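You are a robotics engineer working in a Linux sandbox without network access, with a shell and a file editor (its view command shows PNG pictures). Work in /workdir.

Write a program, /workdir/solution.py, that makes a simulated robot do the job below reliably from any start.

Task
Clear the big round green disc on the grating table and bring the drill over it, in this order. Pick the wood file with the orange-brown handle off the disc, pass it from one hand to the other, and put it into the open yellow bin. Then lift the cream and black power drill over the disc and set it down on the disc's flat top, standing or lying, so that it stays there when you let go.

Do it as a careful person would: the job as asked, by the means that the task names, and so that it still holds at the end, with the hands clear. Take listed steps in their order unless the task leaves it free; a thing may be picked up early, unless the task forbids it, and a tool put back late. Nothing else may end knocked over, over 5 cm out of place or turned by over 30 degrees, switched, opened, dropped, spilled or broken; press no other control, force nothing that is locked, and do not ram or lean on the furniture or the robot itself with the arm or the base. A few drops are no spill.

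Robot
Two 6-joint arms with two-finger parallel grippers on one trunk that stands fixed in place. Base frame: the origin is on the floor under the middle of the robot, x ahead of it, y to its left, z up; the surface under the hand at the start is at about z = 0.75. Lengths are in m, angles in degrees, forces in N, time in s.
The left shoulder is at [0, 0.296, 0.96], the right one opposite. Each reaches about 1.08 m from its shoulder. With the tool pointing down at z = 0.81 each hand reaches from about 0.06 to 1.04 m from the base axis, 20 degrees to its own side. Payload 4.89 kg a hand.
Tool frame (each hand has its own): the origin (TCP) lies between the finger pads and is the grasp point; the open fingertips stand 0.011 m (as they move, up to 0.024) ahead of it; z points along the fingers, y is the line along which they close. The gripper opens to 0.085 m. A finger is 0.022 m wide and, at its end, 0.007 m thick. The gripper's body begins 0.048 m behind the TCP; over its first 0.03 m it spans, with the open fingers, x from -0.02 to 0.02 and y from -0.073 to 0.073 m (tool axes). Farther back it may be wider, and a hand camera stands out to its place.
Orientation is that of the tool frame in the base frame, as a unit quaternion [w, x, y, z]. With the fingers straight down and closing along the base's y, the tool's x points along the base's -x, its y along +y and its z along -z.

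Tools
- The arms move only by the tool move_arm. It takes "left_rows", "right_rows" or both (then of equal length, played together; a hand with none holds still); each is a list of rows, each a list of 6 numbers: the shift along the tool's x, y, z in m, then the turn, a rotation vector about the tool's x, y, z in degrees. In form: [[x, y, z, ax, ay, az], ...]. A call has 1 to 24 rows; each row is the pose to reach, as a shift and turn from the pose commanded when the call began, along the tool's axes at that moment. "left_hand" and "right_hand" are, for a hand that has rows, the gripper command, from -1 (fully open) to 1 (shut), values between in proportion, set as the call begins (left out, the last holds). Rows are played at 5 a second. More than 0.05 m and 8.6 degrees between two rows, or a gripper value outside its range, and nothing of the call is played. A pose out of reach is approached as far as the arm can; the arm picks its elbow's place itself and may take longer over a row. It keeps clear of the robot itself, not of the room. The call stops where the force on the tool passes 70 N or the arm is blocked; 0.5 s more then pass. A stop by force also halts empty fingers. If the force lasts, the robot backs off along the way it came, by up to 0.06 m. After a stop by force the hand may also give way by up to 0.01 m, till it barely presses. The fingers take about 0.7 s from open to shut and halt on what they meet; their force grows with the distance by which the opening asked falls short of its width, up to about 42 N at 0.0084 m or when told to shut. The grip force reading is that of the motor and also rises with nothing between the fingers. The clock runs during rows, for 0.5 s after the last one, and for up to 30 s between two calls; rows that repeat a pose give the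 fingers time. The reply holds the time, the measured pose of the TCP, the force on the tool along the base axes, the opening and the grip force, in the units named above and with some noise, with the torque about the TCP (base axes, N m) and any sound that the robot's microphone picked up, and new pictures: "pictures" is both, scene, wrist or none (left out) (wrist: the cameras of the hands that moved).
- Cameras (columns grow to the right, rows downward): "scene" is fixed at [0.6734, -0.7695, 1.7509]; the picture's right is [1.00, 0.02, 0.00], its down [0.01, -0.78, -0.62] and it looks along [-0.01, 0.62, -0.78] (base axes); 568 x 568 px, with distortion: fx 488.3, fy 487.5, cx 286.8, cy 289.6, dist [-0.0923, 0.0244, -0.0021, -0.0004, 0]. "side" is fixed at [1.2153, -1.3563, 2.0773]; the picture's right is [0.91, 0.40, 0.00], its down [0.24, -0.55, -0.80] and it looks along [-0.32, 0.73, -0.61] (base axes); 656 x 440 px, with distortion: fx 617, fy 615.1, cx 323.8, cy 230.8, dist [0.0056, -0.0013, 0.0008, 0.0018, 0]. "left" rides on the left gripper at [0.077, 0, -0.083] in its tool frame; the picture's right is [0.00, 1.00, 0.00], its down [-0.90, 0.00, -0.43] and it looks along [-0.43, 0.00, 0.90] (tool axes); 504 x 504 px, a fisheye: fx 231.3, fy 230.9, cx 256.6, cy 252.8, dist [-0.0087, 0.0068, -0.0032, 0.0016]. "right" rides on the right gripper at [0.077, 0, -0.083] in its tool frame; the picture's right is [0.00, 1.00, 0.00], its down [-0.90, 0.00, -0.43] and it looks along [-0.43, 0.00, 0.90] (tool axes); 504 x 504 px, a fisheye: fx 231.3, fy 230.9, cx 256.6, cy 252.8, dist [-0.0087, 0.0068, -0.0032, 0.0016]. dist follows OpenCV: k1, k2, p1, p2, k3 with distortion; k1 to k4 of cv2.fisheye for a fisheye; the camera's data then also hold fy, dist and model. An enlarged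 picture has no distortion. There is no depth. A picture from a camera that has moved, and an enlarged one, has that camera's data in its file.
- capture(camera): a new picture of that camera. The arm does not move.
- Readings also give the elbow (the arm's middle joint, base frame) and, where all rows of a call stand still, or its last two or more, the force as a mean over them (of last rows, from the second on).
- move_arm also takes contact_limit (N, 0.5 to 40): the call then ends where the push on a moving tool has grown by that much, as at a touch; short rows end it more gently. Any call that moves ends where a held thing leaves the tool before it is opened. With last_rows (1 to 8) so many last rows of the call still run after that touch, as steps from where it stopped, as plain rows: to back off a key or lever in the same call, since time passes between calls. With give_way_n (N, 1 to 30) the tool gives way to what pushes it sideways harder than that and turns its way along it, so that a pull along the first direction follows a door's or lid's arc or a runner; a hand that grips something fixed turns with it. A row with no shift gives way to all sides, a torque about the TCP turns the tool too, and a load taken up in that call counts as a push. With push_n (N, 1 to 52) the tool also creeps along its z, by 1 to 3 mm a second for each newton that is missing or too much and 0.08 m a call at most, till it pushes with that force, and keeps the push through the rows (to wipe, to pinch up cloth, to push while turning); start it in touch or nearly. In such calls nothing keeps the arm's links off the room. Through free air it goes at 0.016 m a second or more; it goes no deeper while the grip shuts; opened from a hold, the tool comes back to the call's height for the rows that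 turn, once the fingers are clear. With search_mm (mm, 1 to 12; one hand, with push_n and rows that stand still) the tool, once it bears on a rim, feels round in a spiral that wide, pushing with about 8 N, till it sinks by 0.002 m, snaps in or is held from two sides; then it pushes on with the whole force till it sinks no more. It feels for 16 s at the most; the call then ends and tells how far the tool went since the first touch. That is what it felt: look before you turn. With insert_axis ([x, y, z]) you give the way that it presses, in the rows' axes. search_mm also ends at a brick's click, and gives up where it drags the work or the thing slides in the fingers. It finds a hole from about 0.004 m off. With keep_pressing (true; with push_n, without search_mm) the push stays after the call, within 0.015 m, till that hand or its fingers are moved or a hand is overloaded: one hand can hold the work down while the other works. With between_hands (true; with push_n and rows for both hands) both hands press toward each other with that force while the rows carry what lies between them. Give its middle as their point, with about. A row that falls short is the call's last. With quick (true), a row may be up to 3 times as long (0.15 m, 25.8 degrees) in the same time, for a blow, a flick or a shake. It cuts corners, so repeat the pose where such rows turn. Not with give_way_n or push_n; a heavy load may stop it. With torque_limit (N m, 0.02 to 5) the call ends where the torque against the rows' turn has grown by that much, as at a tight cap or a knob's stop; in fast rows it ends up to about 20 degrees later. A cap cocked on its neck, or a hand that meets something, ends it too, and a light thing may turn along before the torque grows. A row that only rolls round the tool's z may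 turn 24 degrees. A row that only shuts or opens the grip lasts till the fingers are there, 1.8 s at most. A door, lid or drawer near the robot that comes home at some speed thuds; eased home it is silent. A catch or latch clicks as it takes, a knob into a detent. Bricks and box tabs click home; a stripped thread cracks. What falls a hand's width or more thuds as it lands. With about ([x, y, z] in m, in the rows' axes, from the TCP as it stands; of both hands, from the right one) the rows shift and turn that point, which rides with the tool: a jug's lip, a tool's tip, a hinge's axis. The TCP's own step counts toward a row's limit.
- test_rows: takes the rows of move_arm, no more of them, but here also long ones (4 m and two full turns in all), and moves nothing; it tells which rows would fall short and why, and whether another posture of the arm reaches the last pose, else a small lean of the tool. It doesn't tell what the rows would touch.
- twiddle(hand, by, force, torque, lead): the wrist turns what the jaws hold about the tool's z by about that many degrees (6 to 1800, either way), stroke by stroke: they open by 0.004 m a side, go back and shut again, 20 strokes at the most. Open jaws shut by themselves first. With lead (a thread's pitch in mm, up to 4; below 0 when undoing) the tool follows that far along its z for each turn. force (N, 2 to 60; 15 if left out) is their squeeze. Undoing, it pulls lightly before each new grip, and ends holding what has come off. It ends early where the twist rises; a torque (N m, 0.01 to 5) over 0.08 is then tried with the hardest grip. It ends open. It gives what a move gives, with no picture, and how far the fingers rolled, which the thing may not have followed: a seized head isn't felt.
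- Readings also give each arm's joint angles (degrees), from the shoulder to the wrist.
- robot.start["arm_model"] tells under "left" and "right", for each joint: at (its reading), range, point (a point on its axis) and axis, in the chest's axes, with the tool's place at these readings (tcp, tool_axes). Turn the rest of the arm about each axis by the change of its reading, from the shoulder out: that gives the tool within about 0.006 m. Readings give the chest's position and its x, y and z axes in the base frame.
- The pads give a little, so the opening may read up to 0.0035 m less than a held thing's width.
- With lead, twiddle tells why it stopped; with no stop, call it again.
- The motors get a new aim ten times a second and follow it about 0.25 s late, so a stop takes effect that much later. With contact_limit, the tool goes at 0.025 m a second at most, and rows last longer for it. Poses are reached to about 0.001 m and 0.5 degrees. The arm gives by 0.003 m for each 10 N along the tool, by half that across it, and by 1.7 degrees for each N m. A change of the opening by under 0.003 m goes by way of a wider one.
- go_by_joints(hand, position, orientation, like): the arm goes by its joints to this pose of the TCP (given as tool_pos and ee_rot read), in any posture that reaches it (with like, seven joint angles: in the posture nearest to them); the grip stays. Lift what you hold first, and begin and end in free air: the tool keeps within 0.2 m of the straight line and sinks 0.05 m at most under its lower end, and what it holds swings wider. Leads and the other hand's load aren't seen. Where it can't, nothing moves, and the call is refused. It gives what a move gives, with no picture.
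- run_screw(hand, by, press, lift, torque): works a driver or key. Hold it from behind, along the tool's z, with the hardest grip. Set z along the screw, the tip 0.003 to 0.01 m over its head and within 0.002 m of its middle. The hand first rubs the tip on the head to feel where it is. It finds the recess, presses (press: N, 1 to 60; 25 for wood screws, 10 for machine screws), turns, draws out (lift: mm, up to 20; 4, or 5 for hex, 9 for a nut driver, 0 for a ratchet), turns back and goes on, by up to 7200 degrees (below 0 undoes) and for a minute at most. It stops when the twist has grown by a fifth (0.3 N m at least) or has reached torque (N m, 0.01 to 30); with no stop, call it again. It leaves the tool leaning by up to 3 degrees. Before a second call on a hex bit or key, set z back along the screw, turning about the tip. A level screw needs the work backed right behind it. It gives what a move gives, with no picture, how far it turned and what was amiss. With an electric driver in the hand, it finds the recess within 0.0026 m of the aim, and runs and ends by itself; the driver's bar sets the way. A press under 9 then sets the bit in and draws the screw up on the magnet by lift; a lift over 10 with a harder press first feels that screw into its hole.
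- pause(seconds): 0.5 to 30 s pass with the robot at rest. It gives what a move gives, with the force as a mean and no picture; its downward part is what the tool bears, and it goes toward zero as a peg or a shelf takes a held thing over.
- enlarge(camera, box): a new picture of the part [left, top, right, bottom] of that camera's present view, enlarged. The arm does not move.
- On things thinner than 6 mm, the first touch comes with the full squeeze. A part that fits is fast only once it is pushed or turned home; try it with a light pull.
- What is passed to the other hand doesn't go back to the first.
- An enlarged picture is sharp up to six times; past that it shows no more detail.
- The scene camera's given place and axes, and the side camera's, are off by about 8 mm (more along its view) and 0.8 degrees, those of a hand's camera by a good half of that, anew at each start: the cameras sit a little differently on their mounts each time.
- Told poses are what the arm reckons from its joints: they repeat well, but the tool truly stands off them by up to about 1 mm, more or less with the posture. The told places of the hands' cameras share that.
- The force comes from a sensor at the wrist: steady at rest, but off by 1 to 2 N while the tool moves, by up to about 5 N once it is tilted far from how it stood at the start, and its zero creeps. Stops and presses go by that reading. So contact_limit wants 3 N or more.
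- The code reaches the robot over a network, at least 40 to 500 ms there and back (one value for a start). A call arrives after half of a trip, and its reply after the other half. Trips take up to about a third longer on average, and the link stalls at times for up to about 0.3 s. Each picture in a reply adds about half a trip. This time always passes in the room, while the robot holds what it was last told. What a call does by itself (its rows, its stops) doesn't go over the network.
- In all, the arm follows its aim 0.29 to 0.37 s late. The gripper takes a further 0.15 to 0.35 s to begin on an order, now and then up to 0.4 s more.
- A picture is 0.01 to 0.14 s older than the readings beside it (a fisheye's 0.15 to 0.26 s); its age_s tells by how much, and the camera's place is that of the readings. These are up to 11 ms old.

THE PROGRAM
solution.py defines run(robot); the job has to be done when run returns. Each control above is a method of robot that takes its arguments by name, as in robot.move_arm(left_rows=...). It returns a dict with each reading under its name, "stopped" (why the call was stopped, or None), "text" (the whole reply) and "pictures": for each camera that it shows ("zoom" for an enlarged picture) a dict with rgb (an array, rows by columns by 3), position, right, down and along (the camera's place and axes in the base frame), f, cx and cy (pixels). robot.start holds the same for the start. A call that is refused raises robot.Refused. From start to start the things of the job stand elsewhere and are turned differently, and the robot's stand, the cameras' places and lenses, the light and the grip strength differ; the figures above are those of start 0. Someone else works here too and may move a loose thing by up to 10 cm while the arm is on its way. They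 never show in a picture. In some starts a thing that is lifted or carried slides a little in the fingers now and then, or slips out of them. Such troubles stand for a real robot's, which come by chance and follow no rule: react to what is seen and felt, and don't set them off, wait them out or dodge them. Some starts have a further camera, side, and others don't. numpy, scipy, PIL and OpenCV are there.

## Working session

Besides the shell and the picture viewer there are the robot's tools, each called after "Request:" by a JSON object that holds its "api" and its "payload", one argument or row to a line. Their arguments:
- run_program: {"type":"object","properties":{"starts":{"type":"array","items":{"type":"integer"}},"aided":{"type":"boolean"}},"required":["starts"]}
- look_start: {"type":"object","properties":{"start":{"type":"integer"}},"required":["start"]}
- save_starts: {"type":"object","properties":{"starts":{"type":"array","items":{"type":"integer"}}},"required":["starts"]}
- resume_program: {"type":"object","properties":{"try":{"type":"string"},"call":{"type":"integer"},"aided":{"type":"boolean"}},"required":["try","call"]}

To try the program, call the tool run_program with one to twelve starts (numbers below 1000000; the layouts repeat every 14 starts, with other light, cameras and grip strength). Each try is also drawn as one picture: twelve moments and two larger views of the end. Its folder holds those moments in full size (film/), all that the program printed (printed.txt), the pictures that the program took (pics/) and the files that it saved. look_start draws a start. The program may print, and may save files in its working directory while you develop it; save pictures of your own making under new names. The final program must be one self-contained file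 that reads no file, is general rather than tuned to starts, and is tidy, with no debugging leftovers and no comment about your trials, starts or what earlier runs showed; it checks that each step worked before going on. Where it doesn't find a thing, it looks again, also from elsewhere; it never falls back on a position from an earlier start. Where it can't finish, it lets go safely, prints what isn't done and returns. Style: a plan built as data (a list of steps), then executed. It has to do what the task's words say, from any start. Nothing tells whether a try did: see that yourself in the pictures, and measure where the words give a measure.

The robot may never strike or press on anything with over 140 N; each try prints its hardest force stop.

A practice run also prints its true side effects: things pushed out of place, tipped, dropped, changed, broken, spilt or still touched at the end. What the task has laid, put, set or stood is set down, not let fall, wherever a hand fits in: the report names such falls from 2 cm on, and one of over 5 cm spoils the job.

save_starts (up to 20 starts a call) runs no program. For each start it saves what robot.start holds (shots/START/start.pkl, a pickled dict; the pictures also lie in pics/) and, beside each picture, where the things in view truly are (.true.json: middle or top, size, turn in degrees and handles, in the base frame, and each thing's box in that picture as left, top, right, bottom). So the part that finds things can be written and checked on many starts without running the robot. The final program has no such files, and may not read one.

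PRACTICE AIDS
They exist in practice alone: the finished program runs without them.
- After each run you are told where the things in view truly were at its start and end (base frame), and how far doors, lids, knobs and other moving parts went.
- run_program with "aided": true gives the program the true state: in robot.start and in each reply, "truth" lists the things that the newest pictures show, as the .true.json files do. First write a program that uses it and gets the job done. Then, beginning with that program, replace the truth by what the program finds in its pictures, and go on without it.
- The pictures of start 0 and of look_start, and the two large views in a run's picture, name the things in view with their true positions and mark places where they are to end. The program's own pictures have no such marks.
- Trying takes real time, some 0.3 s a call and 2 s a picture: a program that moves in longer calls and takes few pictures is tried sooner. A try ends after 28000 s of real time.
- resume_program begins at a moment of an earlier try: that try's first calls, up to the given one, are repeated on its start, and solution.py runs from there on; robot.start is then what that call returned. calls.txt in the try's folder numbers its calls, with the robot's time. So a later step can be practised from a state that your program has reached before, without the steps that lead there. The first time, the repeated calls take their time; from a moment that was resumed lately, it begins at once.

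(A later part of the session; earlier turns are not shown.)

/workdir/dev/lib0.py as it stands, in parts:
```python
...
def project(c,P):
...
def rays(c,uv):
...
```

Request:
{"api": "run_program", "payload": {
  "starts": [13],
  "aided": true
}}

```text
start 13: the program ran to its end; ended at 29 s after 30 calls; force stops 0; side effects: none; picture: runs/003_start13/film.png
truly, at the start (base frame, m): wood file middle [0.758, -0.288, 1.012], turned 175.0 degrees; parts bin middle [0.795, 0.375, 0.812], turned 63.0 degrees; power drill middle [0.888, 0.158, 0.888], turned 180.0 degrees; green disc top top [0.714, -0.306, 0.997], turned 0.0 degrees; drill chuck middle [0.763, 0.158, 0.948], turned to 0.0 degrees (shut 0.0, open 360.0); drill torque collar middle [0.801, 0.158, 0.948], turned to 240.0 degrees (shut 0.0, open 240.0)
truly, at the end (base frame, m): wood file middle [0.758, -0.288, 1.012], turned 175.0 degrees; parts bin middle [0.795, 0.375, 0.812], turned 63.0 degrees; power drill middle [0.888, 0.158, 0.888], turned 180.0 degrees; green disc top top [0.714, -0.306, 0.997], turned 0.0 degrees; drill speed switch middle [0.872, 0.158, 0.982], slid to 0.0 (shut 0.0, open 0.012); drill torque collar middle [0.801, 0.158, 0.948], turned to 240.0 degrees (shut 0.0, open 240.0); drill chuck middle [0.763, 0.158, 0.948], turned to 0.0 degrees (shut 0.0, open 360.0); drill direction switch middle [0.878, 0.153, 0.915], slid to 0.005 (shut -0.005, open 0.005); drill trigger middle [0.857, 0.158, 0.897], slid to -0.0 (shut 0.0, open 0.009); round green disc middle [0.715, -0.306, 0.888], turned 0.0 degrees; battery release button middle [0.81, 0.158, 0.787], turned to -0.0 degrees (shut 0.0, open 12.0); drill battery middle [0.87, 0.158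, 0.776], turned 180.0 degrees
truly, parts that move: drill chuck turns from 0 (shut) to 360 (open) degrees: 0 at the start, 0 to 0 on the way, 0 at the end; drill torque collar turns from 0 (shut) to 240 (open) degrees: 240 at the start, 240 to 240 on the way, 240 at the end; drill speed switch slides from 0 (shut) to 12 (open) mm: 0 at the start, 0 to 0 on the way, 0 at the end; drill direction switch slides from -5 (shut) to 5 (open) mm: 5 at the start, 5 to 5 on the way, 5 at the end; drill trigger slides from 0 (shut) to 9 (open) mm: -0 at the start, -0 to -0 on the way, -0 at the end; battery release button turns from 0 (shut) to 12 (open) degrees: -0 at the start, -0 to -0 on the way, -0 at the end
.1444, -0.7691, -0.6225]), 'f': 2141.6, 'cx': 494.9, 'cy': 28.4, 'age_s': 0.093} (568, 568, 3)
clock: 5.0
left_tool_pos: [0.7907, 0.3525, 1.0765]
left_ee_rot: [-0.198, 0.001, 0.98, 0.001]
left_contact_force: [-1.5, -1.9, -0.3]
left_torque: [0.27, -0.19, -0.07]
left_grip_width: 0.0851
left_grip_force: 0.0
left_joint angles: [-4.6, 61.6, 0.0, 1.7, 40.6, 91.9, -4.3]
left_elbow: [0.433, 0.4429, 1.1621]
left hand out of reach, approached as far as the arm can: row 11 (row 11: joint 3 at its end (1 is at the shoulder); short by 0.008 m and 1.0 degrees)
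right_tool_pos: [0.3775, -0.6228, 1.238]
right_ee_rot: [0.001, 0.001, 1.0, 0.001]
right_contact_force: [0.3, 0.7, -1.2]
right_torque: [-0.1, 0.03, 0.01]
right_grip_width: 0.0851
right_grip_force: 0.0
right_joint angles: [-53.5, -16.9, 0.0, 90.1, 73.2, 89.9, -53.5]
right_elbow: [-0.008, -0.317, 1.367]
left joints allow a turn about the tool's z of: [170.0, -180.0]
chest position: [-0.0, -0.0, 0.96]
chest axes: [[1.0, 0.0, -0.0002], [0.0, 1.0, 0.0], [0.0002, 0.0, 1.0]] dict_keys(['stopped', 'text', 'clock', 'left_tool_pos', 'left_ee_rot', 'left_contact_force', 'left_torque', 'left_grip_width', 'left_grip_force', 'left_joint angles', 'left_elbow', 'left hand out of reach, approached as far as the arm can', 'right_tool_pos', 'right_ee_rot', 'right_contact_force', 'right_torque', 'right_grip_width', 'right_grip_force', 'right_joint angles', 'right_elbow', "left joints allow a turn about the tool's z of", 'chest position', 'chest axes', 'truth', 'pictures'])
{'position': array([0.7513, 0.353 , 1.1833]), 'right': array([0.0023, 1.    , 0.0011]), 'down': array([ 0.999 , -0.0024,  0.0448]), 'along': array([ 0.0448,  0.001 , -0.999 ]), 'f': 429.6, 'cx': 215.1, 'cy': 207.6, 'age_s': 0.247} (504, 504, 3)
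{'position': array([0.6159, 0.4656, 1.1126]), 'right': array([-0.0046,  0.957 , -0.2899]), 'down': array([0.8711, 0.1463, 0.4689]), 'along': array([ 0.4912, -0.2504, -0.8344]), 'f': 444.3, 'cx': 253.5, 'cy': 251.3, 'age_s': 0.243} (504, 504, 3)
{'position': array([0.7749, 0.3859, 1.1405]), 'right': array([-0.056 ,  0.9978, -0.0348]), 'down': array([0.9972, 0.0578, 0.0486]), 'along': array([ 0.0505, -0.032 , -0.9982]), 'f': 443.7, 'cx': 253.5, 'cy': 245.8, 'age_s': 0.229} (504, 504, 3)
{'position': array([0.7755, 0.3888, 1.1387]), 'right': array([-0.0564,  0.9975, -0.0432]), 'down': array([0.9972, 0.0584, 0.0466]), 'along': array([ 0.049 , -0.0405, -0.998 ]), 'f': 443.7, 'cx': 253.5, 'cy': 245.8, 'age_s': 0.242} (504, 504, 3)
```

```bash
cd /workdir; ls runs/003_start13 runs/003_start13/pics; cat runs/003_start13/calls.txt | cut -c1-200; cat > dev/m.py <<'E'
import sys,cv2,numpy as np
out=sys.argv[1]; nc=int(sys.argv[2]); S=int(sys.argv[3]); ims=[]
for f in sys.argv[4:]:
    im=cv2.imread(f); k=S/max(im.shape[:2]); im=cv2.resize(im,None,fx=k,fy=k,interpolation=cv2.INTER_AREA if k<1 else cv2.INTER_CUBIC)[:S,:S]
    o=np.zeros((S,S,3),np.uint8); o[:im.shape[0],:im.shape[1]]=im
    cv2.putText(o,f.split('/')[-1][:-4],(3,14),0,0.5,(0,255,255),1); ims.append(o)
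while len(ims)%nc: ims.append(ims[0]*0)
cv2.imwrite(out,np.vstack([np.hstack(ims[i:i+nc]) for i in range(0,len(ims),nc)]))
E
cd runs/003_start13; python3 ../../dev/m.py ../../dev/m1.png 3 568 x_bin_scene.png x_drill_scene.png x_hand_scene.png x_bin_ztop.png x_bin_za.png x_bin_zb.png;  python3 ../../dev/m.py ../../dev/m2.png 3 504 x_drill_zside.png x_drill_zobl.png x_drill_ztop.png x_file_ztop.png x_file_zside.png x_file_top.png
```

```text
runs/003_start13:
calls.txt
film
film.png
pics
printed.txt
solution.py
x_bin_a.pkl
x_bin_a.png
x_bin_b.pkl
x_bin_b.png
x_bin_c.pkl
x_bin_c.png
x_bin_scene.pkl
x_bin_scene.png
x_bin_top.pkl
x_bin_top.png
x_bin_za.pkl
x_bin_za.png
x_bin_zb.pkl
x_bin_zb.png
x_bin_zc.pkl
x_bin_zc.png
x_bin_ztop.pkl
x_bin_ztop.png
x_drill_obl.pkl
x_drill_obl.png
x_drill_scene.pkl
x_drill_scene.png
x_drill_side.pkl
x_drill_side.png
x_drill_top.pkl
x_drill_top.png
x_drill_zobl.pkl
x_drill_zobl.png
x_drill_zside.pkl
x_drill_zside.png
x_drill_ztop.pkl
x_drill_ztop.png
x_file_side.pkl
x_file_side.png
x_file_top.pkl
x_file_top.png
x_file_zside.pkl
x_file_zside.png
x_file_ztop.pkl
x_file_ztop.png
x_hand_scene.pkl
x_hand_scene.png

runs/003_start13/pics:
000_left.json
000_left.png
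000_right.json
000_right.png
000_scene.json
000_scene.png
000_side.json
000_side.png
001_zoom.json
001_zoom.png
002_zoom.json
002_zoom.png
003_zoom.json
003_zoom.png
006_left.json
006_left.png
007_zoom.json
007_zoom.png
009_left.json
009_left.png
010_zoom.json
010_zoom.png
013_left.json
013_left.png
014_zoom.json
014_zoom.png
016_left.json
016_left.png
017_zoom.json
017_zoom.png
019_left.json
019_left.png
020_zoom.json
020_zoom.png
023_left.json
023_left.png
024_zoom.json
024_zoom.png
026_left.json
026_left.png
027_zoom.json
027_zoom.png
030_right.json
030_right.png
031_zoom.json
031_zoom.png
033_right.json
033_right.png
034_zoom.json
034_zoom.png
1 0.2 s enlarge
2 0.7 s enlarge
3 1.2 s enlarge
4 5.0 s move_arm
5 5.3 s capture
6 5.9 s enlarge
7 8.4 s move_arm
8 8.7 s capture
9 9.2 s enlarge
10 11.5 s move_arm
11 11.8 s capture
12 12.2 s enlarge
13 13.6 s move_arm
14 13.9 s capture
15 14.3 s enlarge
16 15.7 s move_arm
17 16.0 s capture
18 16.5 s enlarge
19 18.6 s move_arm
20 18.9 s capture
21 19.4 s enlarge
22 21.2 s move_arm
23 21.5 s capture
24 21.9 s enlarge
25 25.8 s move_arm
26 26.1 s capture
27 26.5 s enlarge
28 27.9 s move_arm
29 28.3 s capture
30 28.8 s enlarge
```

View /workdir/dev/m1.png

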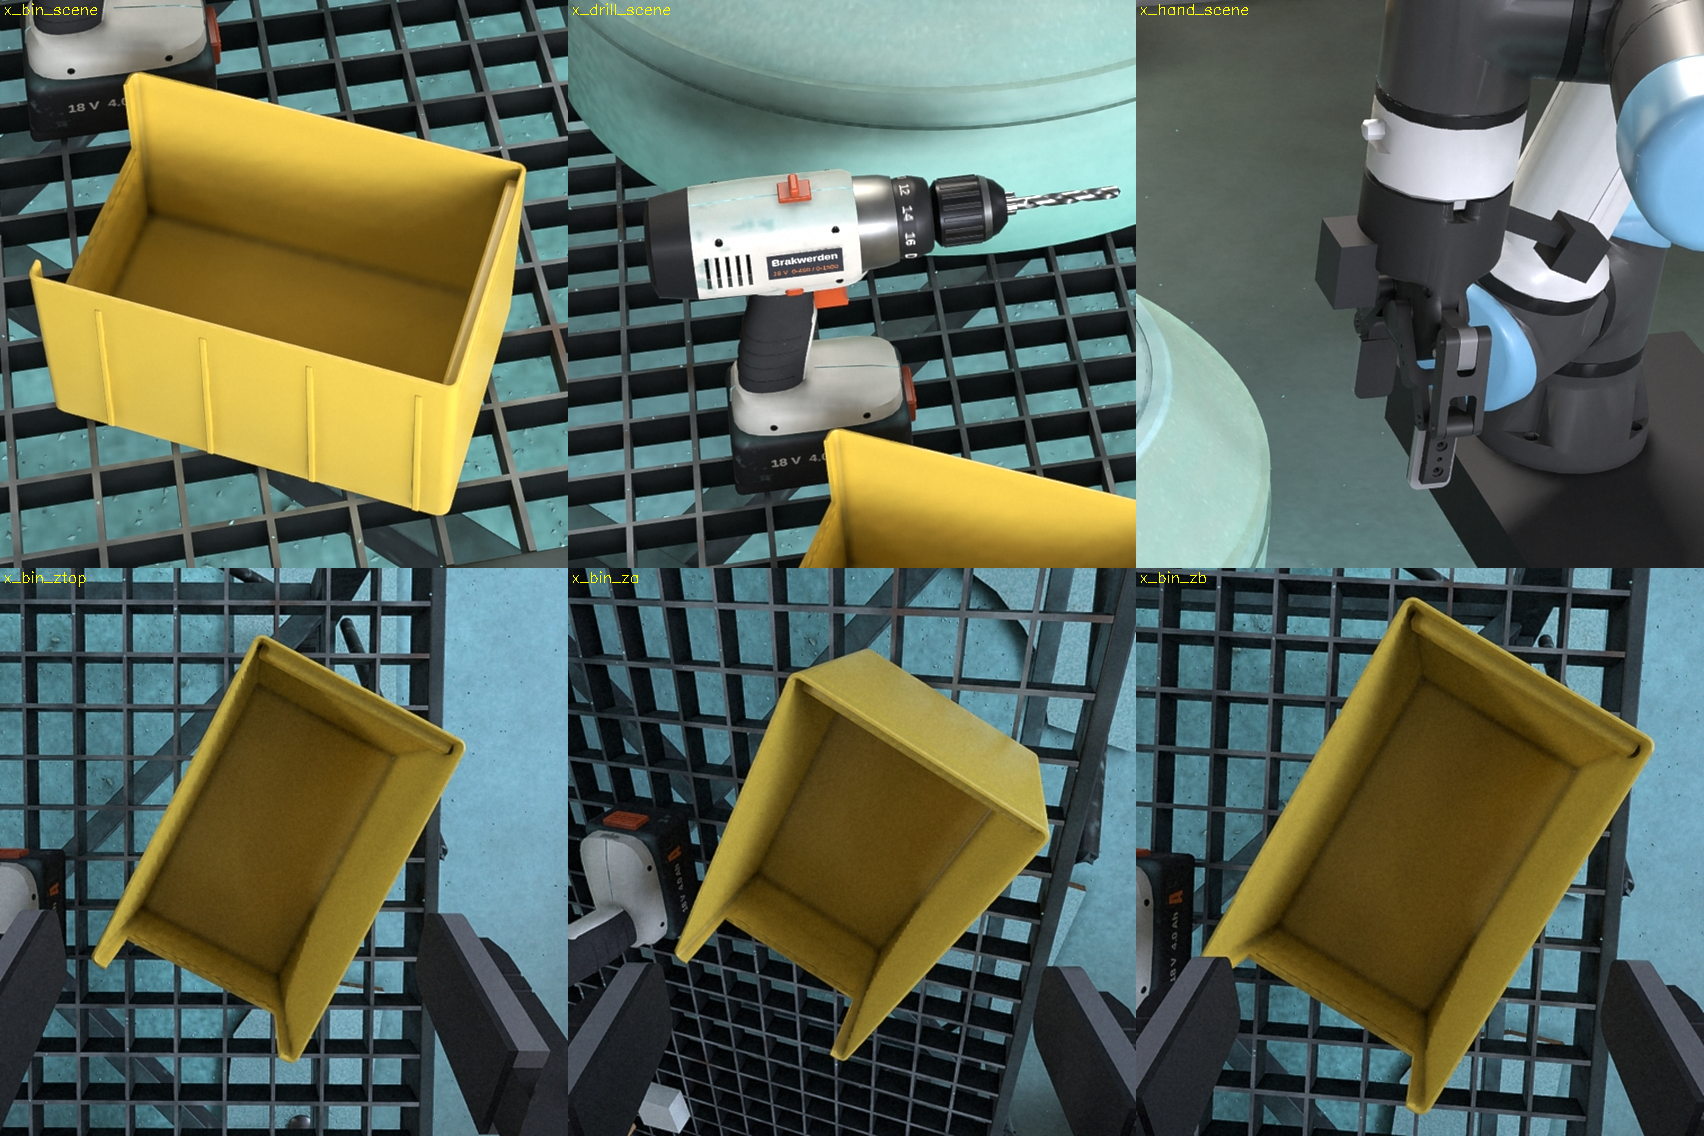

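View /workdir/dev/m2.png

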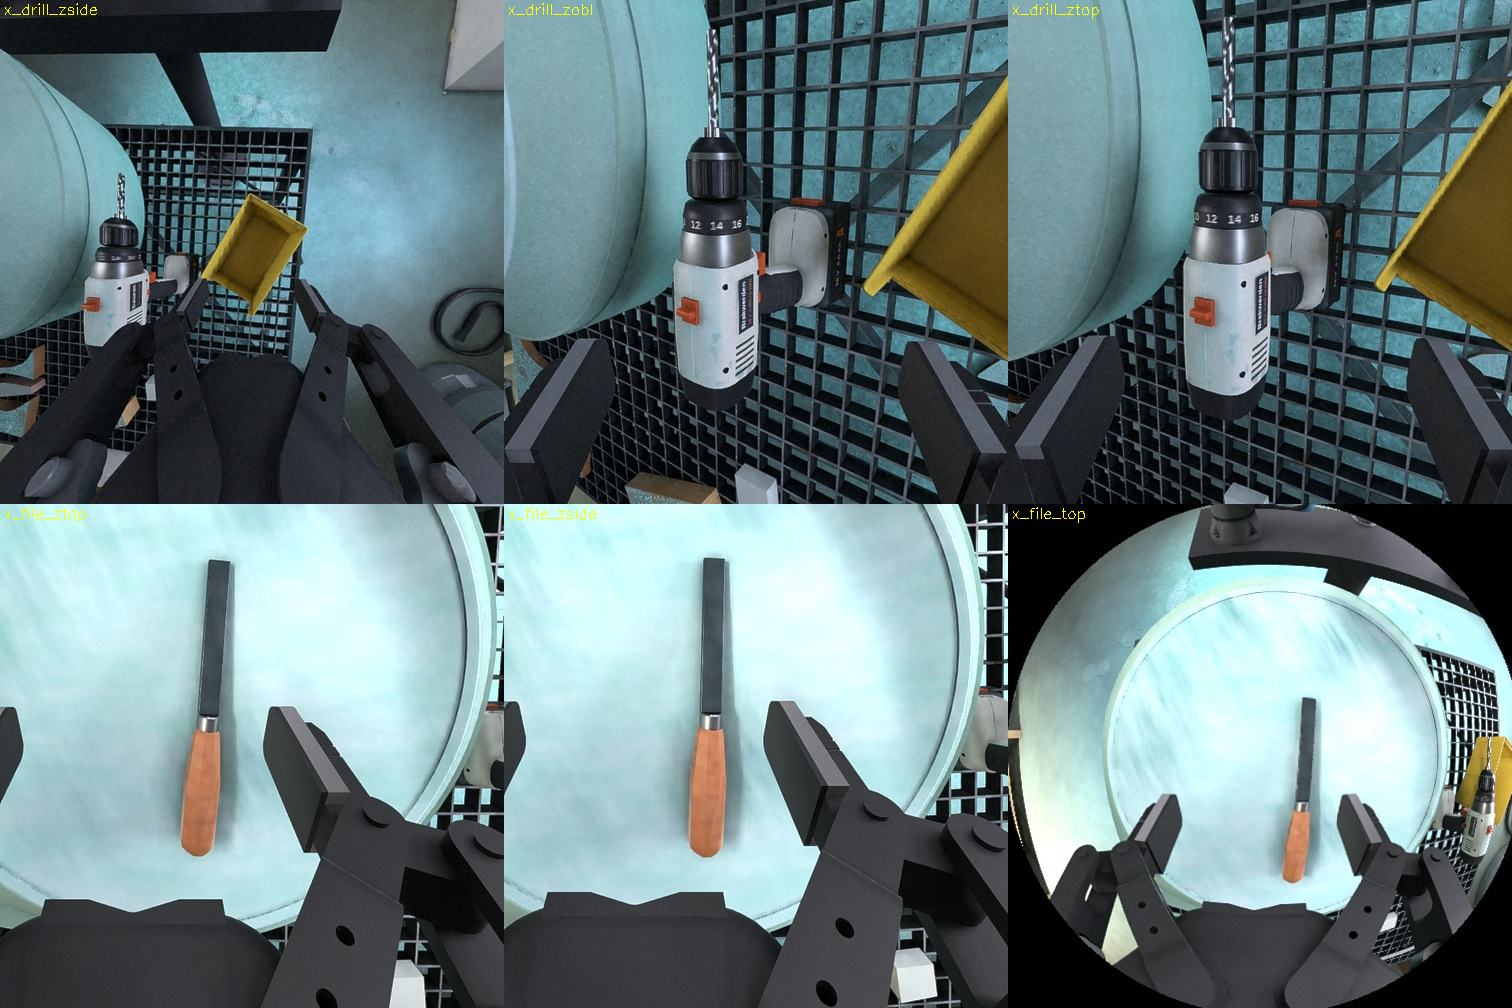

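```bash
cd /workdir; cat > dev/meas.py <<'E'
exec(open('dev/lib0.py').read())
np.set_printoptions(precision=4,suppress=True)
L=lambda t:pickle.load(open('runs/003_start13/'+t+'.pkl','rb'))
def tri(obs):
    A=np.zeros((3,3));b=np.zeros(3)
    for c,uv in obs:
        d=rays(c,uv)[0];M=np.eye(3)-np.outer(d,d);A+=M;b+=M@c['position']
    P=np.linalg.solve(A,b); return P,[float(np.linalg.norm(project(c,P)[0]-uv).round(1)) for c,uv in obs]
def onz(c,uv,z,ax=2):
    d=rays(c,uv)[0]; return c['position']+d*(z-c['position'][ax])/d[ax]
k=504/568
top,za,zb,sc=[L(t)['c'] for t in('x_bin_ztop','x_bin_za','x_bin_zb','x_bin_scene')]
T=lambda u,v:(top,np.array([u,v-568])*k); A=lambda u,v:(za,np.array([u-568,v-568])*k); B=lambda u,v:(zb,np.array([u-1136,v-568])*k); S=lambda u,v:(sc,np.array([u,v],float))
a=math.radians(63); Rb=np.array([[math.cos(a),-math.sin(a),0],[math.sin(a),math.cos(a),0],[0,0,1]]); o=np.array([.795,.375,.75])
for n,obs in dict(A=[T(258,634),A(795,673),B(1408,597)],B=[T(467,745),A(1049,837),B(1655,745)],C=[T(291,1061),A(842,1060),B(1419,1114)],D=[T(92,960),A(675,957)],f3=[T(280,975),A(881,953),B(1427,1014)],f4=[T(137,905),A(757,883),B(1277,929)],l1=[T(127,936),A(724,917),B(1254,955)],l2=[T(273,1008),A(852,996),B(1410,1052)]).items():
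    P,e=tri(obs); print(n,Rb.T@(P-o),e)
for uv in [T(258,687),T(395,757),T(280,975),T(137,905),B(1422,680),B(1580,768),B(1427,1014),B(1277,929)]: print('floor',Rb.T@(onz(*uv,0.755)-o))
for uv in [T(258,634),T(467,745),T(291,1061),T(92,960),T(355,705),T(360,695)]: print('rim',Rb.T@(onz(*uv,0.875)-o))
d=L('x_drill_scene')['c']
for n,uv in dict(rear=(648,250),creamrear=(691,240),creamfront=(859,225),sw=(794,178),chuckfront=(1005,205),tip=(1120,191),collar=(915,215)).items():
    print(n,onz(d,(uv[0]-568,uv[1]),0.158,1))
f=L('x_file_ztop')['c']; o=np.array([.758,-.288,0]); a=math.radians(175); Rf=np.array([[math.cos(a),-math.sin(a),0],[math.sin(a),math.cos(a),0],[0,0,1]])
for n,uv,z in [('tipL',(209,559),1.0),('tipR',(230,561),1.0),('bl',(199,715),1.009),('br',(219,716),1.009),('hl',(193,731),1.011),('hr',(220,733),1.011),('ml',(181,820),1.014),('mr',(217,822),1.014),('butt',(197,857),1.016)]:
    print(n,Rf.T@(onz(f,(uv[0],uv[1]-504),z)-o))
h=L('x_hand_scene'); tcp=np.array(h['last']['left_tool_pos'])
for n,uv,dy in [('tip',(1430,489),0.046),('boxTL',(1322,217),-0.02),('boxBL',(1335,308),0.02),('boxTR',(1376,245),0.02),('boxBR',(1376,306),0.02),('box TLn',(1341,247),0.02),('camtop',(1590,214),0),('camR',(1612,255),0),('camB',(1592,283),0.015),('camL',(1540,255),0),('bodyL',(1366,195),0),('bodyR',(1509,200),0),('wristL',(1377,90),0),('wristR',(1529,100),0)]:
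    print(n,onz(h['c'],(uv[0]-1136,uv[1]),tcp[1]+dy,1)-tcp)
E
python3 dev/meas.py; head -c 1800 runs/003_start13/printed.txt
```

```text
A [-0.0716  0.1149  0.1253] [0.6, 1.1, 0.6]
B [0.077  0.1125 0.1271] [0.5, 0.2, 0.5]
C [ 0.0726 -0.1205  0.1253] [1.3, 1.9, 1.4]
D [-0.0725 -0.1172  0.1282] [0.8, 0.7]
f3 [ 0.0686 -0.1096  0.0132] [0.7, 1.6, 1.5]
f4 [-0.0653 -0.1091  0.0206] [6.6, 4.9, 1.6]
l1 [-0.0625 -0.1151  0.0711] [1.7, 1.6, 4.0]
l2 [ 0.061  -0.1168  0.07  ] [1.3, 1.0, 1.2]
floor [-0.0637  0.1082  0.005 ]
floor [0.0718 0.1083 0.005 ]
floor [ 0.0703 -0.1118  0.005 ]
floor [-0.0727 -0.1128  0.005 ]
floor [-0.0646  0.1085  0.005 ]
floor [0.0727 0.111  0.005 ]
floor [ 0.0689 -0.1128  0.005 ]
floor [-0.0666 -0.1148  0.005 ]
rim [-0.0719  0.1153  0.125 ]
rim [0.0779 0.1134 0.125 ]
rim [ 0.072 -0.12   0.125]
rim [-0.0734 -0.1184  0.125 ]
rim [0.0029 0.1036 0.125 ]
rim [0.0028 0.1106 0.125 ]
rear [0.9617 0.158  0.9403]
creamrear [0.9353 0.158  0.944 ]
creamfront [0.8327 0.158  0.9385]
sw [0.8693 0.158  0.9841]
chuckfront [0.741  0.158  0.9396]
tip [0.6676 0.158  0.9389]
collar [0.7976 0.158  0.9409]
tipL [0.1256 0.0111 1.    ]
tipR [ 0.1255 -0.0066  1.    ]
bl [-0.0056  0.0079  1.009 ]
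br [-0.0049 -0.0089  1.009 ]
hl [-0.0191  0.0119  1.011 ]
hr [-0.0188 -0.0108  1.011 ]
ml [-0.0953  0.015   1.014 ]
mr [-0.0944 -0.0154  1.014 ]
butt [-0.1252 -0.0012  1.016 ]
tip [-0.0032  0.046  -0.0262]
boxTL [ 0.0494 -0.02    0.1055]
boxBL [0.0522 0.02   0.0749]
boxTR [0.0345 0.02   0.1091]
boxBR [0.0302 0.02   0.0738]
box TLn [0.0529 0.02   0.1098]
camtop [-0.089  -0.      0.1042]
camR [-0.106  -0.      0.0786]
camB [-0.0897  0.015   0.0719]
camL [-0.0653 -0.      0.0827]
bodyL [ 0.035  -0.      0.1268]
bodyR [-0.0427  0.      0.1166]
wristL [ 0.0362 -0.      0.1834]
wristR [-0.0443 -0.      0.1712]
[{'name': 'wood file', 'centre': [0.758, -0.288, 1.012], 'size': [0.245, 0.03, 0.03], 'yaw': 175.0, 'tilt': 4, 'foot_top_z': [0.995, 1.029]}, {'name': 'parts bin', 'centre': [0.795, 0.375, 0.812], 'size': [0.15, 0.235, 0.125], 'yaw': 63.0, 'tilt': 0, 'foot_top_z': [0.75, 0.875], 'handles': [[0.897, 0.323, 0.815]]}, {'name': 'power drill', 'centre': [0.888, 0.158, 0.888], 'size': [0.152, 0.07, 0.183], 'yaw': 180.0, 'tilt': 180, 'foot_top_z': [0.797, 0.98], 'handles': [[0.892, 0.158, 0.86]]}, {'name': 'green disc top', 'top': [0.714, -0.306, 0.997], 'size': [0.32, 0.32], 'yaw': 0.0}, {'name': 'drill chuck', 'centre': [0.763, 0.158, 0.948], 'moves': 'turns', 'axis': [-1.0, 0.0, 0.0], 'pivot': [0.78, 0.158, 0.948], 'now': 0.0, 'shut_open': [0.0, 360.0]}, {'name': 'drill torque collar', 'centre': [0.801, 0.158, 0.948], 'handles': [[0.8, 0.158, 0.948]], 'moves': 'turns', 'axis': [-1.0, 0.0, 0.0], 'pivot': [0.81, 0.158, 0.948], 'now': 240.0, 'shut_open': [0.0, 240.0]}]
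{'position': array([0.8861, 1.1269, 1.8595]), 'right': array([-0.9828,  0.1845,  0.    ]), 'down': array([ 0.1149,  0.6119, -0.7826]), 'along': array([-0.1444, -0.7691, -0.6225]), 'f': 2141.6, 'cx': 494.9, 'cy': 28.4, 'age_s': 0.093} (568, 568, 3)
clock: 5.0
left_tool_pos: [0.7907, 0.3525, 1.0765]
left_ee_rot: [-0.198, 0.001, 0.98, 0.001]
left_contact_force: [-1.5, -1.9, -0.3]
left_torque: [0.27, -0.19, -0.07]
left_grip_width: 0.0851
left_grip_force: 0.0
left_joint angles: [-4.6, 61.6, 0.0, 1.7, 40.6, 91.9, -4.3]
left_elbow: [0.433, 0.4429, 1.1621]
left hand out of reach, approached as far as the arm can: row 11 (row 11: joint 3 at its end (1 is at the shoulder); short by 0.008 m and 1.0 degrees)
right_tool_pos: [0.3775, -0.6228, 1.238]
right_ee_rot: [0.001, 0.001, 1.0, 0.001]
right_contact_force: [0.3, 0.7, -1.
```

```bash
cd /workdir; mkdir -p dev/parts; cat > dev/parts/p1_geometry.py <<'E'

# ---------------------------------------------------------------- geometry

UP = np.array([0.0, 0.0, 1.0])


def unit(v):
    v = np.asarray(v, float)
    return v / (np.linalg.norm(v, axis=-1, keepdims=True) + 1e-12)


def level(angle):
    """The horizontal unit vector at this heading (radians)."""
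    return np.array([math.cos(angle), math.sin(angle), 0.0])


def heading(v):
    return math.atan2(v[1], v[0])


def turn(axis, degrees):
    return Rotation.from_rotvec(unit(axis) * math.radians(degrees)).as_matrix()


def frame(origin, x=(1, 0, 0), z=UP):
    """A 4x4 pose with its z axis along z and its x axis as near to x as can be."""
    z = unit(z)
    x = unit(np.asarray(x, float) - z * np.dot(x, z))
    pose = np.eye(4)
    pose[:3] = np.column_stack([x, np.cross(z, x), z, origin])
    return pose


def motion(shift=(0, 0, 0), axis=UP, degrees=0.0):
    pose = np.eye(4)
    pose[:3, :3] = turn(axis, degrees)
    pose[:3, 3] = shift
    return pose


def raised(pose, height):
    return motion(UP * height) @ pose


def backed(pose, distance):
    """The tool pose drawn back along its own fingers."""
    return pose @ motion((0, 0, -distance))


def carry(pose, points):
    return np.asarray(points, float) @ pose[:3, :3].T + pose[:3, 3]


def gap(a, b):
    """Distance (m) and angle (degrees) between two poses."""
    cosine = (np.trace(a[:3, :3].T @ b[:3, :3]) - 1) / 2
    return np.linalg.norm(a[:3, 3] - b[:3, 3]), math.degrees(math.acos(np.clip(cosine, -1, 1)))


def sweep(a, b, long_way=False):
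    """Closely spaced poses from a to b: a straight line, a tilt and a roll about the tool's z."""
    normal = np.cross(a[:3, 2], b[:3, 2])
    tilt = unit(normal) * math.atan2(np.linalg.norm(normal), a[:3, 2] @ b[:3, 2])
    rest = (Rotation.from_rotvec(tilt).as_matrix() @ a[:3, :3]).T @ b[:3, :3]
    roll = math.atan2(rest[1, 0], rest[0, 0])
    if long_way:
        roll -= math.copysign(2 * math.pi, roll)
    length = np.linalg.norm(b[:3, 3] - a[:3, 3])
    count = 2 + int(max(length / 0.02, math.hypot(roll, np.linalg.norm(tilt)) / 0.1))
    t = np.linspace(0, 1, count)[:, None]
    poses = np.tile(np.eye(4), (count, 1, 1))
    poses[:, :3, :3] = (Rotation.from_rotvec(t * tilt).as_matrix() @ a[:3, :3]
                        @ Rotation.from_rotvec(t * UP * roll).as_matrix())
    poses[:, :3, 3] = (1 - t) * a[:3, 3] + t * b[:3, 3]
    return poses


def beads(a, b, radius, count):
    """Spheres (x, y, z, r) strung from a to b."""
    return np.linspace([*a, radius], [*b, radius], count)


def placed(pose, spheres):
    """Spheres taken along by one pose or by each of many."""
    centres = spheres[:, :3] @ np.swapaxes(pose[..., :3, :3], -1, -2) + pose[..., None, :3, 3]
    return np.concatenate([centres, np.broadcast_to(spheres[:, 3:], centres[..., :1].shape)], -1)


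def box_distance(points, centre, half):
    d = np.abs(points - centre) - half
    return np.linalg.norm(np.maximum(d, 0), axis=-1) + np.minimum(d.max(-1), 0)
E
cat > dev/parts/p2_arm.py <<'E'


# ---------------------------------------------------------------- the robot's shape and reach

def finger_state(opening):
    """Angle of the finger linkage and the fingertips' lead over the TCP at this opening."""
    angle = np.interp(opening, (0.0, 0.029, 0.06, 0.085), (0.8, 0.55, 0.27, 0.0))
    return angle, 0.011 + 0.0375 * math.sin(angle) + 0.043 * (math.cos(angle) - 1)


def hand_spheres(opening, pads=True):
    """The gripper with its camera, as spheres in the tool frame."""
    angle, tip = finger_state(opening)
    knuckle_y = 0.0306 + 0.0315 * math.cos(angle) + 0.0038 * math.sin(angle)
    knuckle_z = -0.0835 + 0.0315 * math.sin(angle) - 0.0038 * math.cos(angle)
    parts = [beads((0, 0, -0.10), (0, 0, -0.20), 0.040, 5)]
    for side in (-1, 1):
        parts.append(beads((0.072, side * 0.008, -0.080), (0.096, side * 0.008, -0.088), 0.012, 3))
        parts.append(beads((0.088, side * 0.008, -0.076), (0.082, side * 0.008, -0.098), 0.012, 2))
        parts.append(beads((-0.046, side * 0.014, -0.082), (-0.046, side * 0.014, -0.104), 0.009, 2))
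        for x in (-0.008, 0.008):
            y = opening / 2
            parts.append(beads((x, side * knuckle_y, knuckle_z),
                               (x, side * (y + 0.025), tip - 0.052), 0.007, 4))
            if pads:
                parts.append(beads((x, side * (y + 0.004), tip - 0.004),
                                   (x, side * (y + 0.008), tip - 0.036), 0.004, 4))
    return np.vstack(parts)


class Arm:
    """Closed-form posture of one arm (elbow up, wrist as at the start) for tool poses."""

    def __init__(self, model, chest):
        point = np.array(model["point"]) + chest
        self.axis = np.array(model["axis"])
        self.at, self.limits = np.array(model["at"]), np.array(model["range"])
        self.tool = np.array(model["tool_axes"])
        self.base, side = point[0], self.axis[1]
        ahead = np.cross(side, UP)
        tcp = np.array(model["tcp"]) + chest
        self.hand_length = (tcp - point[5]) @ self.tool[2]
        wrist = tcp - self.tool[2] * self.hand_length
        self.offset = (wrist - self.base) @ side
        link = unit(np.cross(self.tool[2], side))
        self.link = (wrist - point[4]) @ link
        self.upper, self.fore = (math.hypot((b - a) @ ahead, (b - a)[2])
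                                 for a, b in ((point[1], point[3]), (point[3], point[4])))
        self.signs = np.array([self.axis[0][2], 1, 1, self.axis[4] @ side,
                               self.axis[5] @ link, self.axis[6] @ self.tool[2]]).round()
        start = np.eye(4)
        start[:3] = np.column_stack([*self.tool, tcp])
        self.zero = self.at[[0, 1, 3, 4, 5, 6]] - self.signs * self._solve(start[None])[0][0]

    def _solve(self, poses):
        x, z = poses[:, :3, 0], poses[:, :3, 2]
        wrist = poses[:, :3, 3] - z * self.hand_length
        d = wrist - self.base
        pan = np.arctan2(d[:, 1], d[:, 0]) - np.arcsin(
            np.clip(self.offset / np.hypot(d[:, 0], d[:, 1]), -1, 1))
        ahead = np.column_stack([np.cos(pan), np.sin(pan), 0 * pan])
        side = np.cross(UP, ahead)
        link = unit(np.cross(z, side))
        bend = wrist - link * self.link
        out, up = ((bend - self.base) * ahead).sum(1), (bend - self.base)[:, 2]
        cosine = (out ** 2 + up ** 2 - self.upper ** 2 - self.fore ** 2) / (2 * self.upper * self.fore)
        elbow = np.arccos(np.clip(cosine, -1, 1))
        lift = np.arctan2(out, up) - np.arctan2(self.fore * np.sin(elbow),
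                                                self.upper + self.fore * np.cos(elbow))
        pitch = np.arctan2(-link[:, 2], (link * ahead).sum(1)) - lift - elbow
        swing = np.arcsin(np.clip((z * side).sum(1), -1, 1))
        roll = np.arctan2((np.cross(-link, x) * z).sum(1), -(link * x).sum(1))
        joint = self.base + self.upper * (ahead * np.sin(lift)[:, None] + UP * np.cos(lift)[:, None])
        inner = side * self.offset
        corners = [self.base + inner, joint + inner, joint, bend - inner, bend, wrist]
        return np.degrees(np.column_stack([pan, lift, elbow, pitch, swing, roll])), np.stack(corners, 1)

    def posture(self, poses):
        """Joint angles, each pose's ease (degrees to the nearest limit) and the links as spheres."""
        angles, corners = self._solve(poses)
        joints = self.zero + self.signs * angles
        joints[:, 5] = (joints[:, 5] + 180) % 360 - 180
        low, high = self.limits[[0, 1, 3, 4, 5, 6]].T
        ease = np.minimum(joints - low, high - joints).min(1)
        ease = np.minimum(ease, 65 - np.abs(angles[:, 4]))
        links = [np.linspace(corners[:, i], corners[:, i + 1], count, axis=1)
                 for i, count in enumerate((7, 2, 8, 3, 3))]
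        radii = np.repeat((0.062, 0.065, 0.05, 0.048, 0.048), (7, 2, 8, 3, 3))
        centres = np.concatenate(links, 1)
        return joints, ease, np.dstack([centres, np.broadcast_to(radii, centres.shape[:2])])
E
cat > dev/parts/p0_head.py <<'E'
import math

import cv2
import numpy as np
from scipy.optimize import least_squares, minimize
from scipy.spatial.transform import Rotation
E
cat > dev/t_arm.py <<'E'
import pickle,glob
for f in ('p0_head','p1_geometry','p2_arm'): exec(open(f'dev/parts/{f}.py').read())
np.set_printoptions(precision=1,suppress=True,linewidth=150)
s=pickle.load(open('shots/13/start.pkl','rb'))
A={h:Arm(s['arm_model'][h],np.array(s['chest position'])) for h in('left','right')}
def pose(r,h):
    q=r[h+'_ee_rot']; T=np.eye(4); T[:3,:3]=Rotation.from_quat([*q[1:],q[0]]).as_matrix(); T[:3,3]=r[h+'_tool_pos']; return T
for f in sorted(glob.glob('runs/003_start13/x_*z*.pkl')):
    r=pickle.load(open(f,'rb'))['last']; h='right' if 'file' in f else 'left'
    print(A[h].posture(pose(r,h)[None])[0][0],r[h+'_joint angles'])
for h in A: print({k:v for k,v in vars(A[h]).items() if k in('hand_length','offset','link','upper','fore','signs','zero')})
for P in [(0.862,0.058),(0.912,0.008),(0.912,0.108),(0.862,0.158),(0.96,0.108),(0.96,0.2)]:
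  for h in A:
    out=[]
    for t in (20,25,30,35,40,45,50):
        T=frame([*P,0.953],x=(1,0,0),z=(math.sin(math.radians(t)),0,-math.cos(math.radians(t))))
        j,e,_=A[h].posture(T[None]); out.append(j[0,2])
    print(P,h,np.array(out),j[0])
E
python3 dev/t_arm.py
```

```text
[-20.9  18.2  85.2 101.2  72.7 -20.4] [-20.8, 18.2, 0.0, 85.2, 101.2, 72.8, -20.3]
[-7.5 65.7  0.  43.1 89.9 -4.7] [-7.5, 64.6, 0.0, 2.2, 44.2, 89.8, -4.7]
[-7.8 65.1  1.6 43.8 89.5 -5.2] [-7.8, 64.3, 0.0, 3.1, 44.6, 89.5, -5.2]
[-4.6 62.4  0.  39.7 91.9 -4.3] [-4.6, 61.6, 0.0, 1.7, 40.6, 91.9, -4.3]
[-11.1  45.4  32.6  59.4  59.7 -19.2] [-11.1, 45.5, 0.0, 32.5, 59.3, 59.7, -19.1]
[-8.  62.8  6.4 46.3 88.9 -5.1] [-8.0, 62.7, 0.0, 6.7, 46.3, 88.9, -5.1]
[ -6.5  58.9   4.4  45.9  66.  -12.6] [-6.5, 58.3, 0.0, 5.7, 46.6, 66.0, -12.5]
[-4.9 52.2  4.1 33.4 89.4 -3. ] [-5.0, 52.4, 0.0, 3.6, 33.1, 89.4, -3.0]
[-3.8 52.4  2.6 33.6 91.4 -3.7] [-3.8, 51.6, 0.0, 4.2, 34.5, 91.5, -3.7]
{'hand_length': np.float64(0.24203640999999998), 'offset': np.float64(-0.13401048302382026), 'link': np.float64(0.09998672912791431), 'upper': 0.4250112230984141, 'fore': 0.3920272209236804, 'signs': array([-1.,  1.,  1., -1.,  1., -1.]), 'zero': array([-0., -0.,  0.,  0., 90., -0.])}
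{'hand_length': np.float64(0.24202391999999998), 'offset': np.float64(0.13403906558232953), 'link': np.float64(0.09995816206478009), 'upper': 0.4249940148680404, 'fore': 0.3919979578040713, 'signs': array([ 1.,  1.,  1., -1., -1.,  1.]), 'zero': array([ 0., -0., -0., -0., 90.,  0.])}
(0.862, 0.058) left [55.1 60.4 64.9 68.8 72.1 74.8 76.9] [  19.6   46.8   76.9  172.   104.9 -167.1]
(0.862, 0.058) right [33.9 41.2 47.1 51.8 55.7 58.7 61. ] [  27.9   54.6   61.   162.2  111.  -161.2]
(0.912, 0.008) left [29.3 37.9 44.4 49.6 53.8 57.1 59.6] [  21.9   55.5   59.6  163.   106.6 -165.5]
(0.912, 0.008) right [24.7 34.3 41.3 46.8 51.2 54.6 57.2] [  23.    56.7   57.2  161.5  107.4 -164.8]
(0.912, 0.108) left [47.2 53.3 58.5 62.8 66.5 69.4 71.7] [  14.6   49.5   71.7  170.3  101.1 -170.5]
(0.912, 0.108) right [-0.  -0.  -0.  20.2 28.2 33.5 37.2] [  29.3   66.5   37.2  149.8  112.  -160.2]
(0.862, 0.158) left [66.  70.7 74.9 78.6 81.7 84.3 86.4] [  11.5   42.    86.4  177.8   98.8 -172.6]
(0.862, 0.158) right [-0.  -0.  15.8 26.  32.4 37.  40.1] [  34.    64.9   40.1  149.7  115.4 -156.5]
(0.96, 0.108) left [28.  37.3 44.2 49.7 54.1 57.6 60.3] [  13.7   55.3   60.3  164.8  100.4 -171.1]
(0.96, 0.108) right [-0.  -0.  -0.  -0.  -0.  -0.  10.9] [  27.8   79.4   10.9  136.8  110.9 -161.3]
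(0.96, 0.2) left [41.2 48.3 54.1 58.9 62.8 66.1 68.6] [   6.8   51.1   68.6  169.6   95.2 -175.6]
(0.96, 0.2) right [-0. -0. -0. -0. -0. -0. -0.] [  32.8   84.9   -0.   129.9  114.5 -157.5]
```

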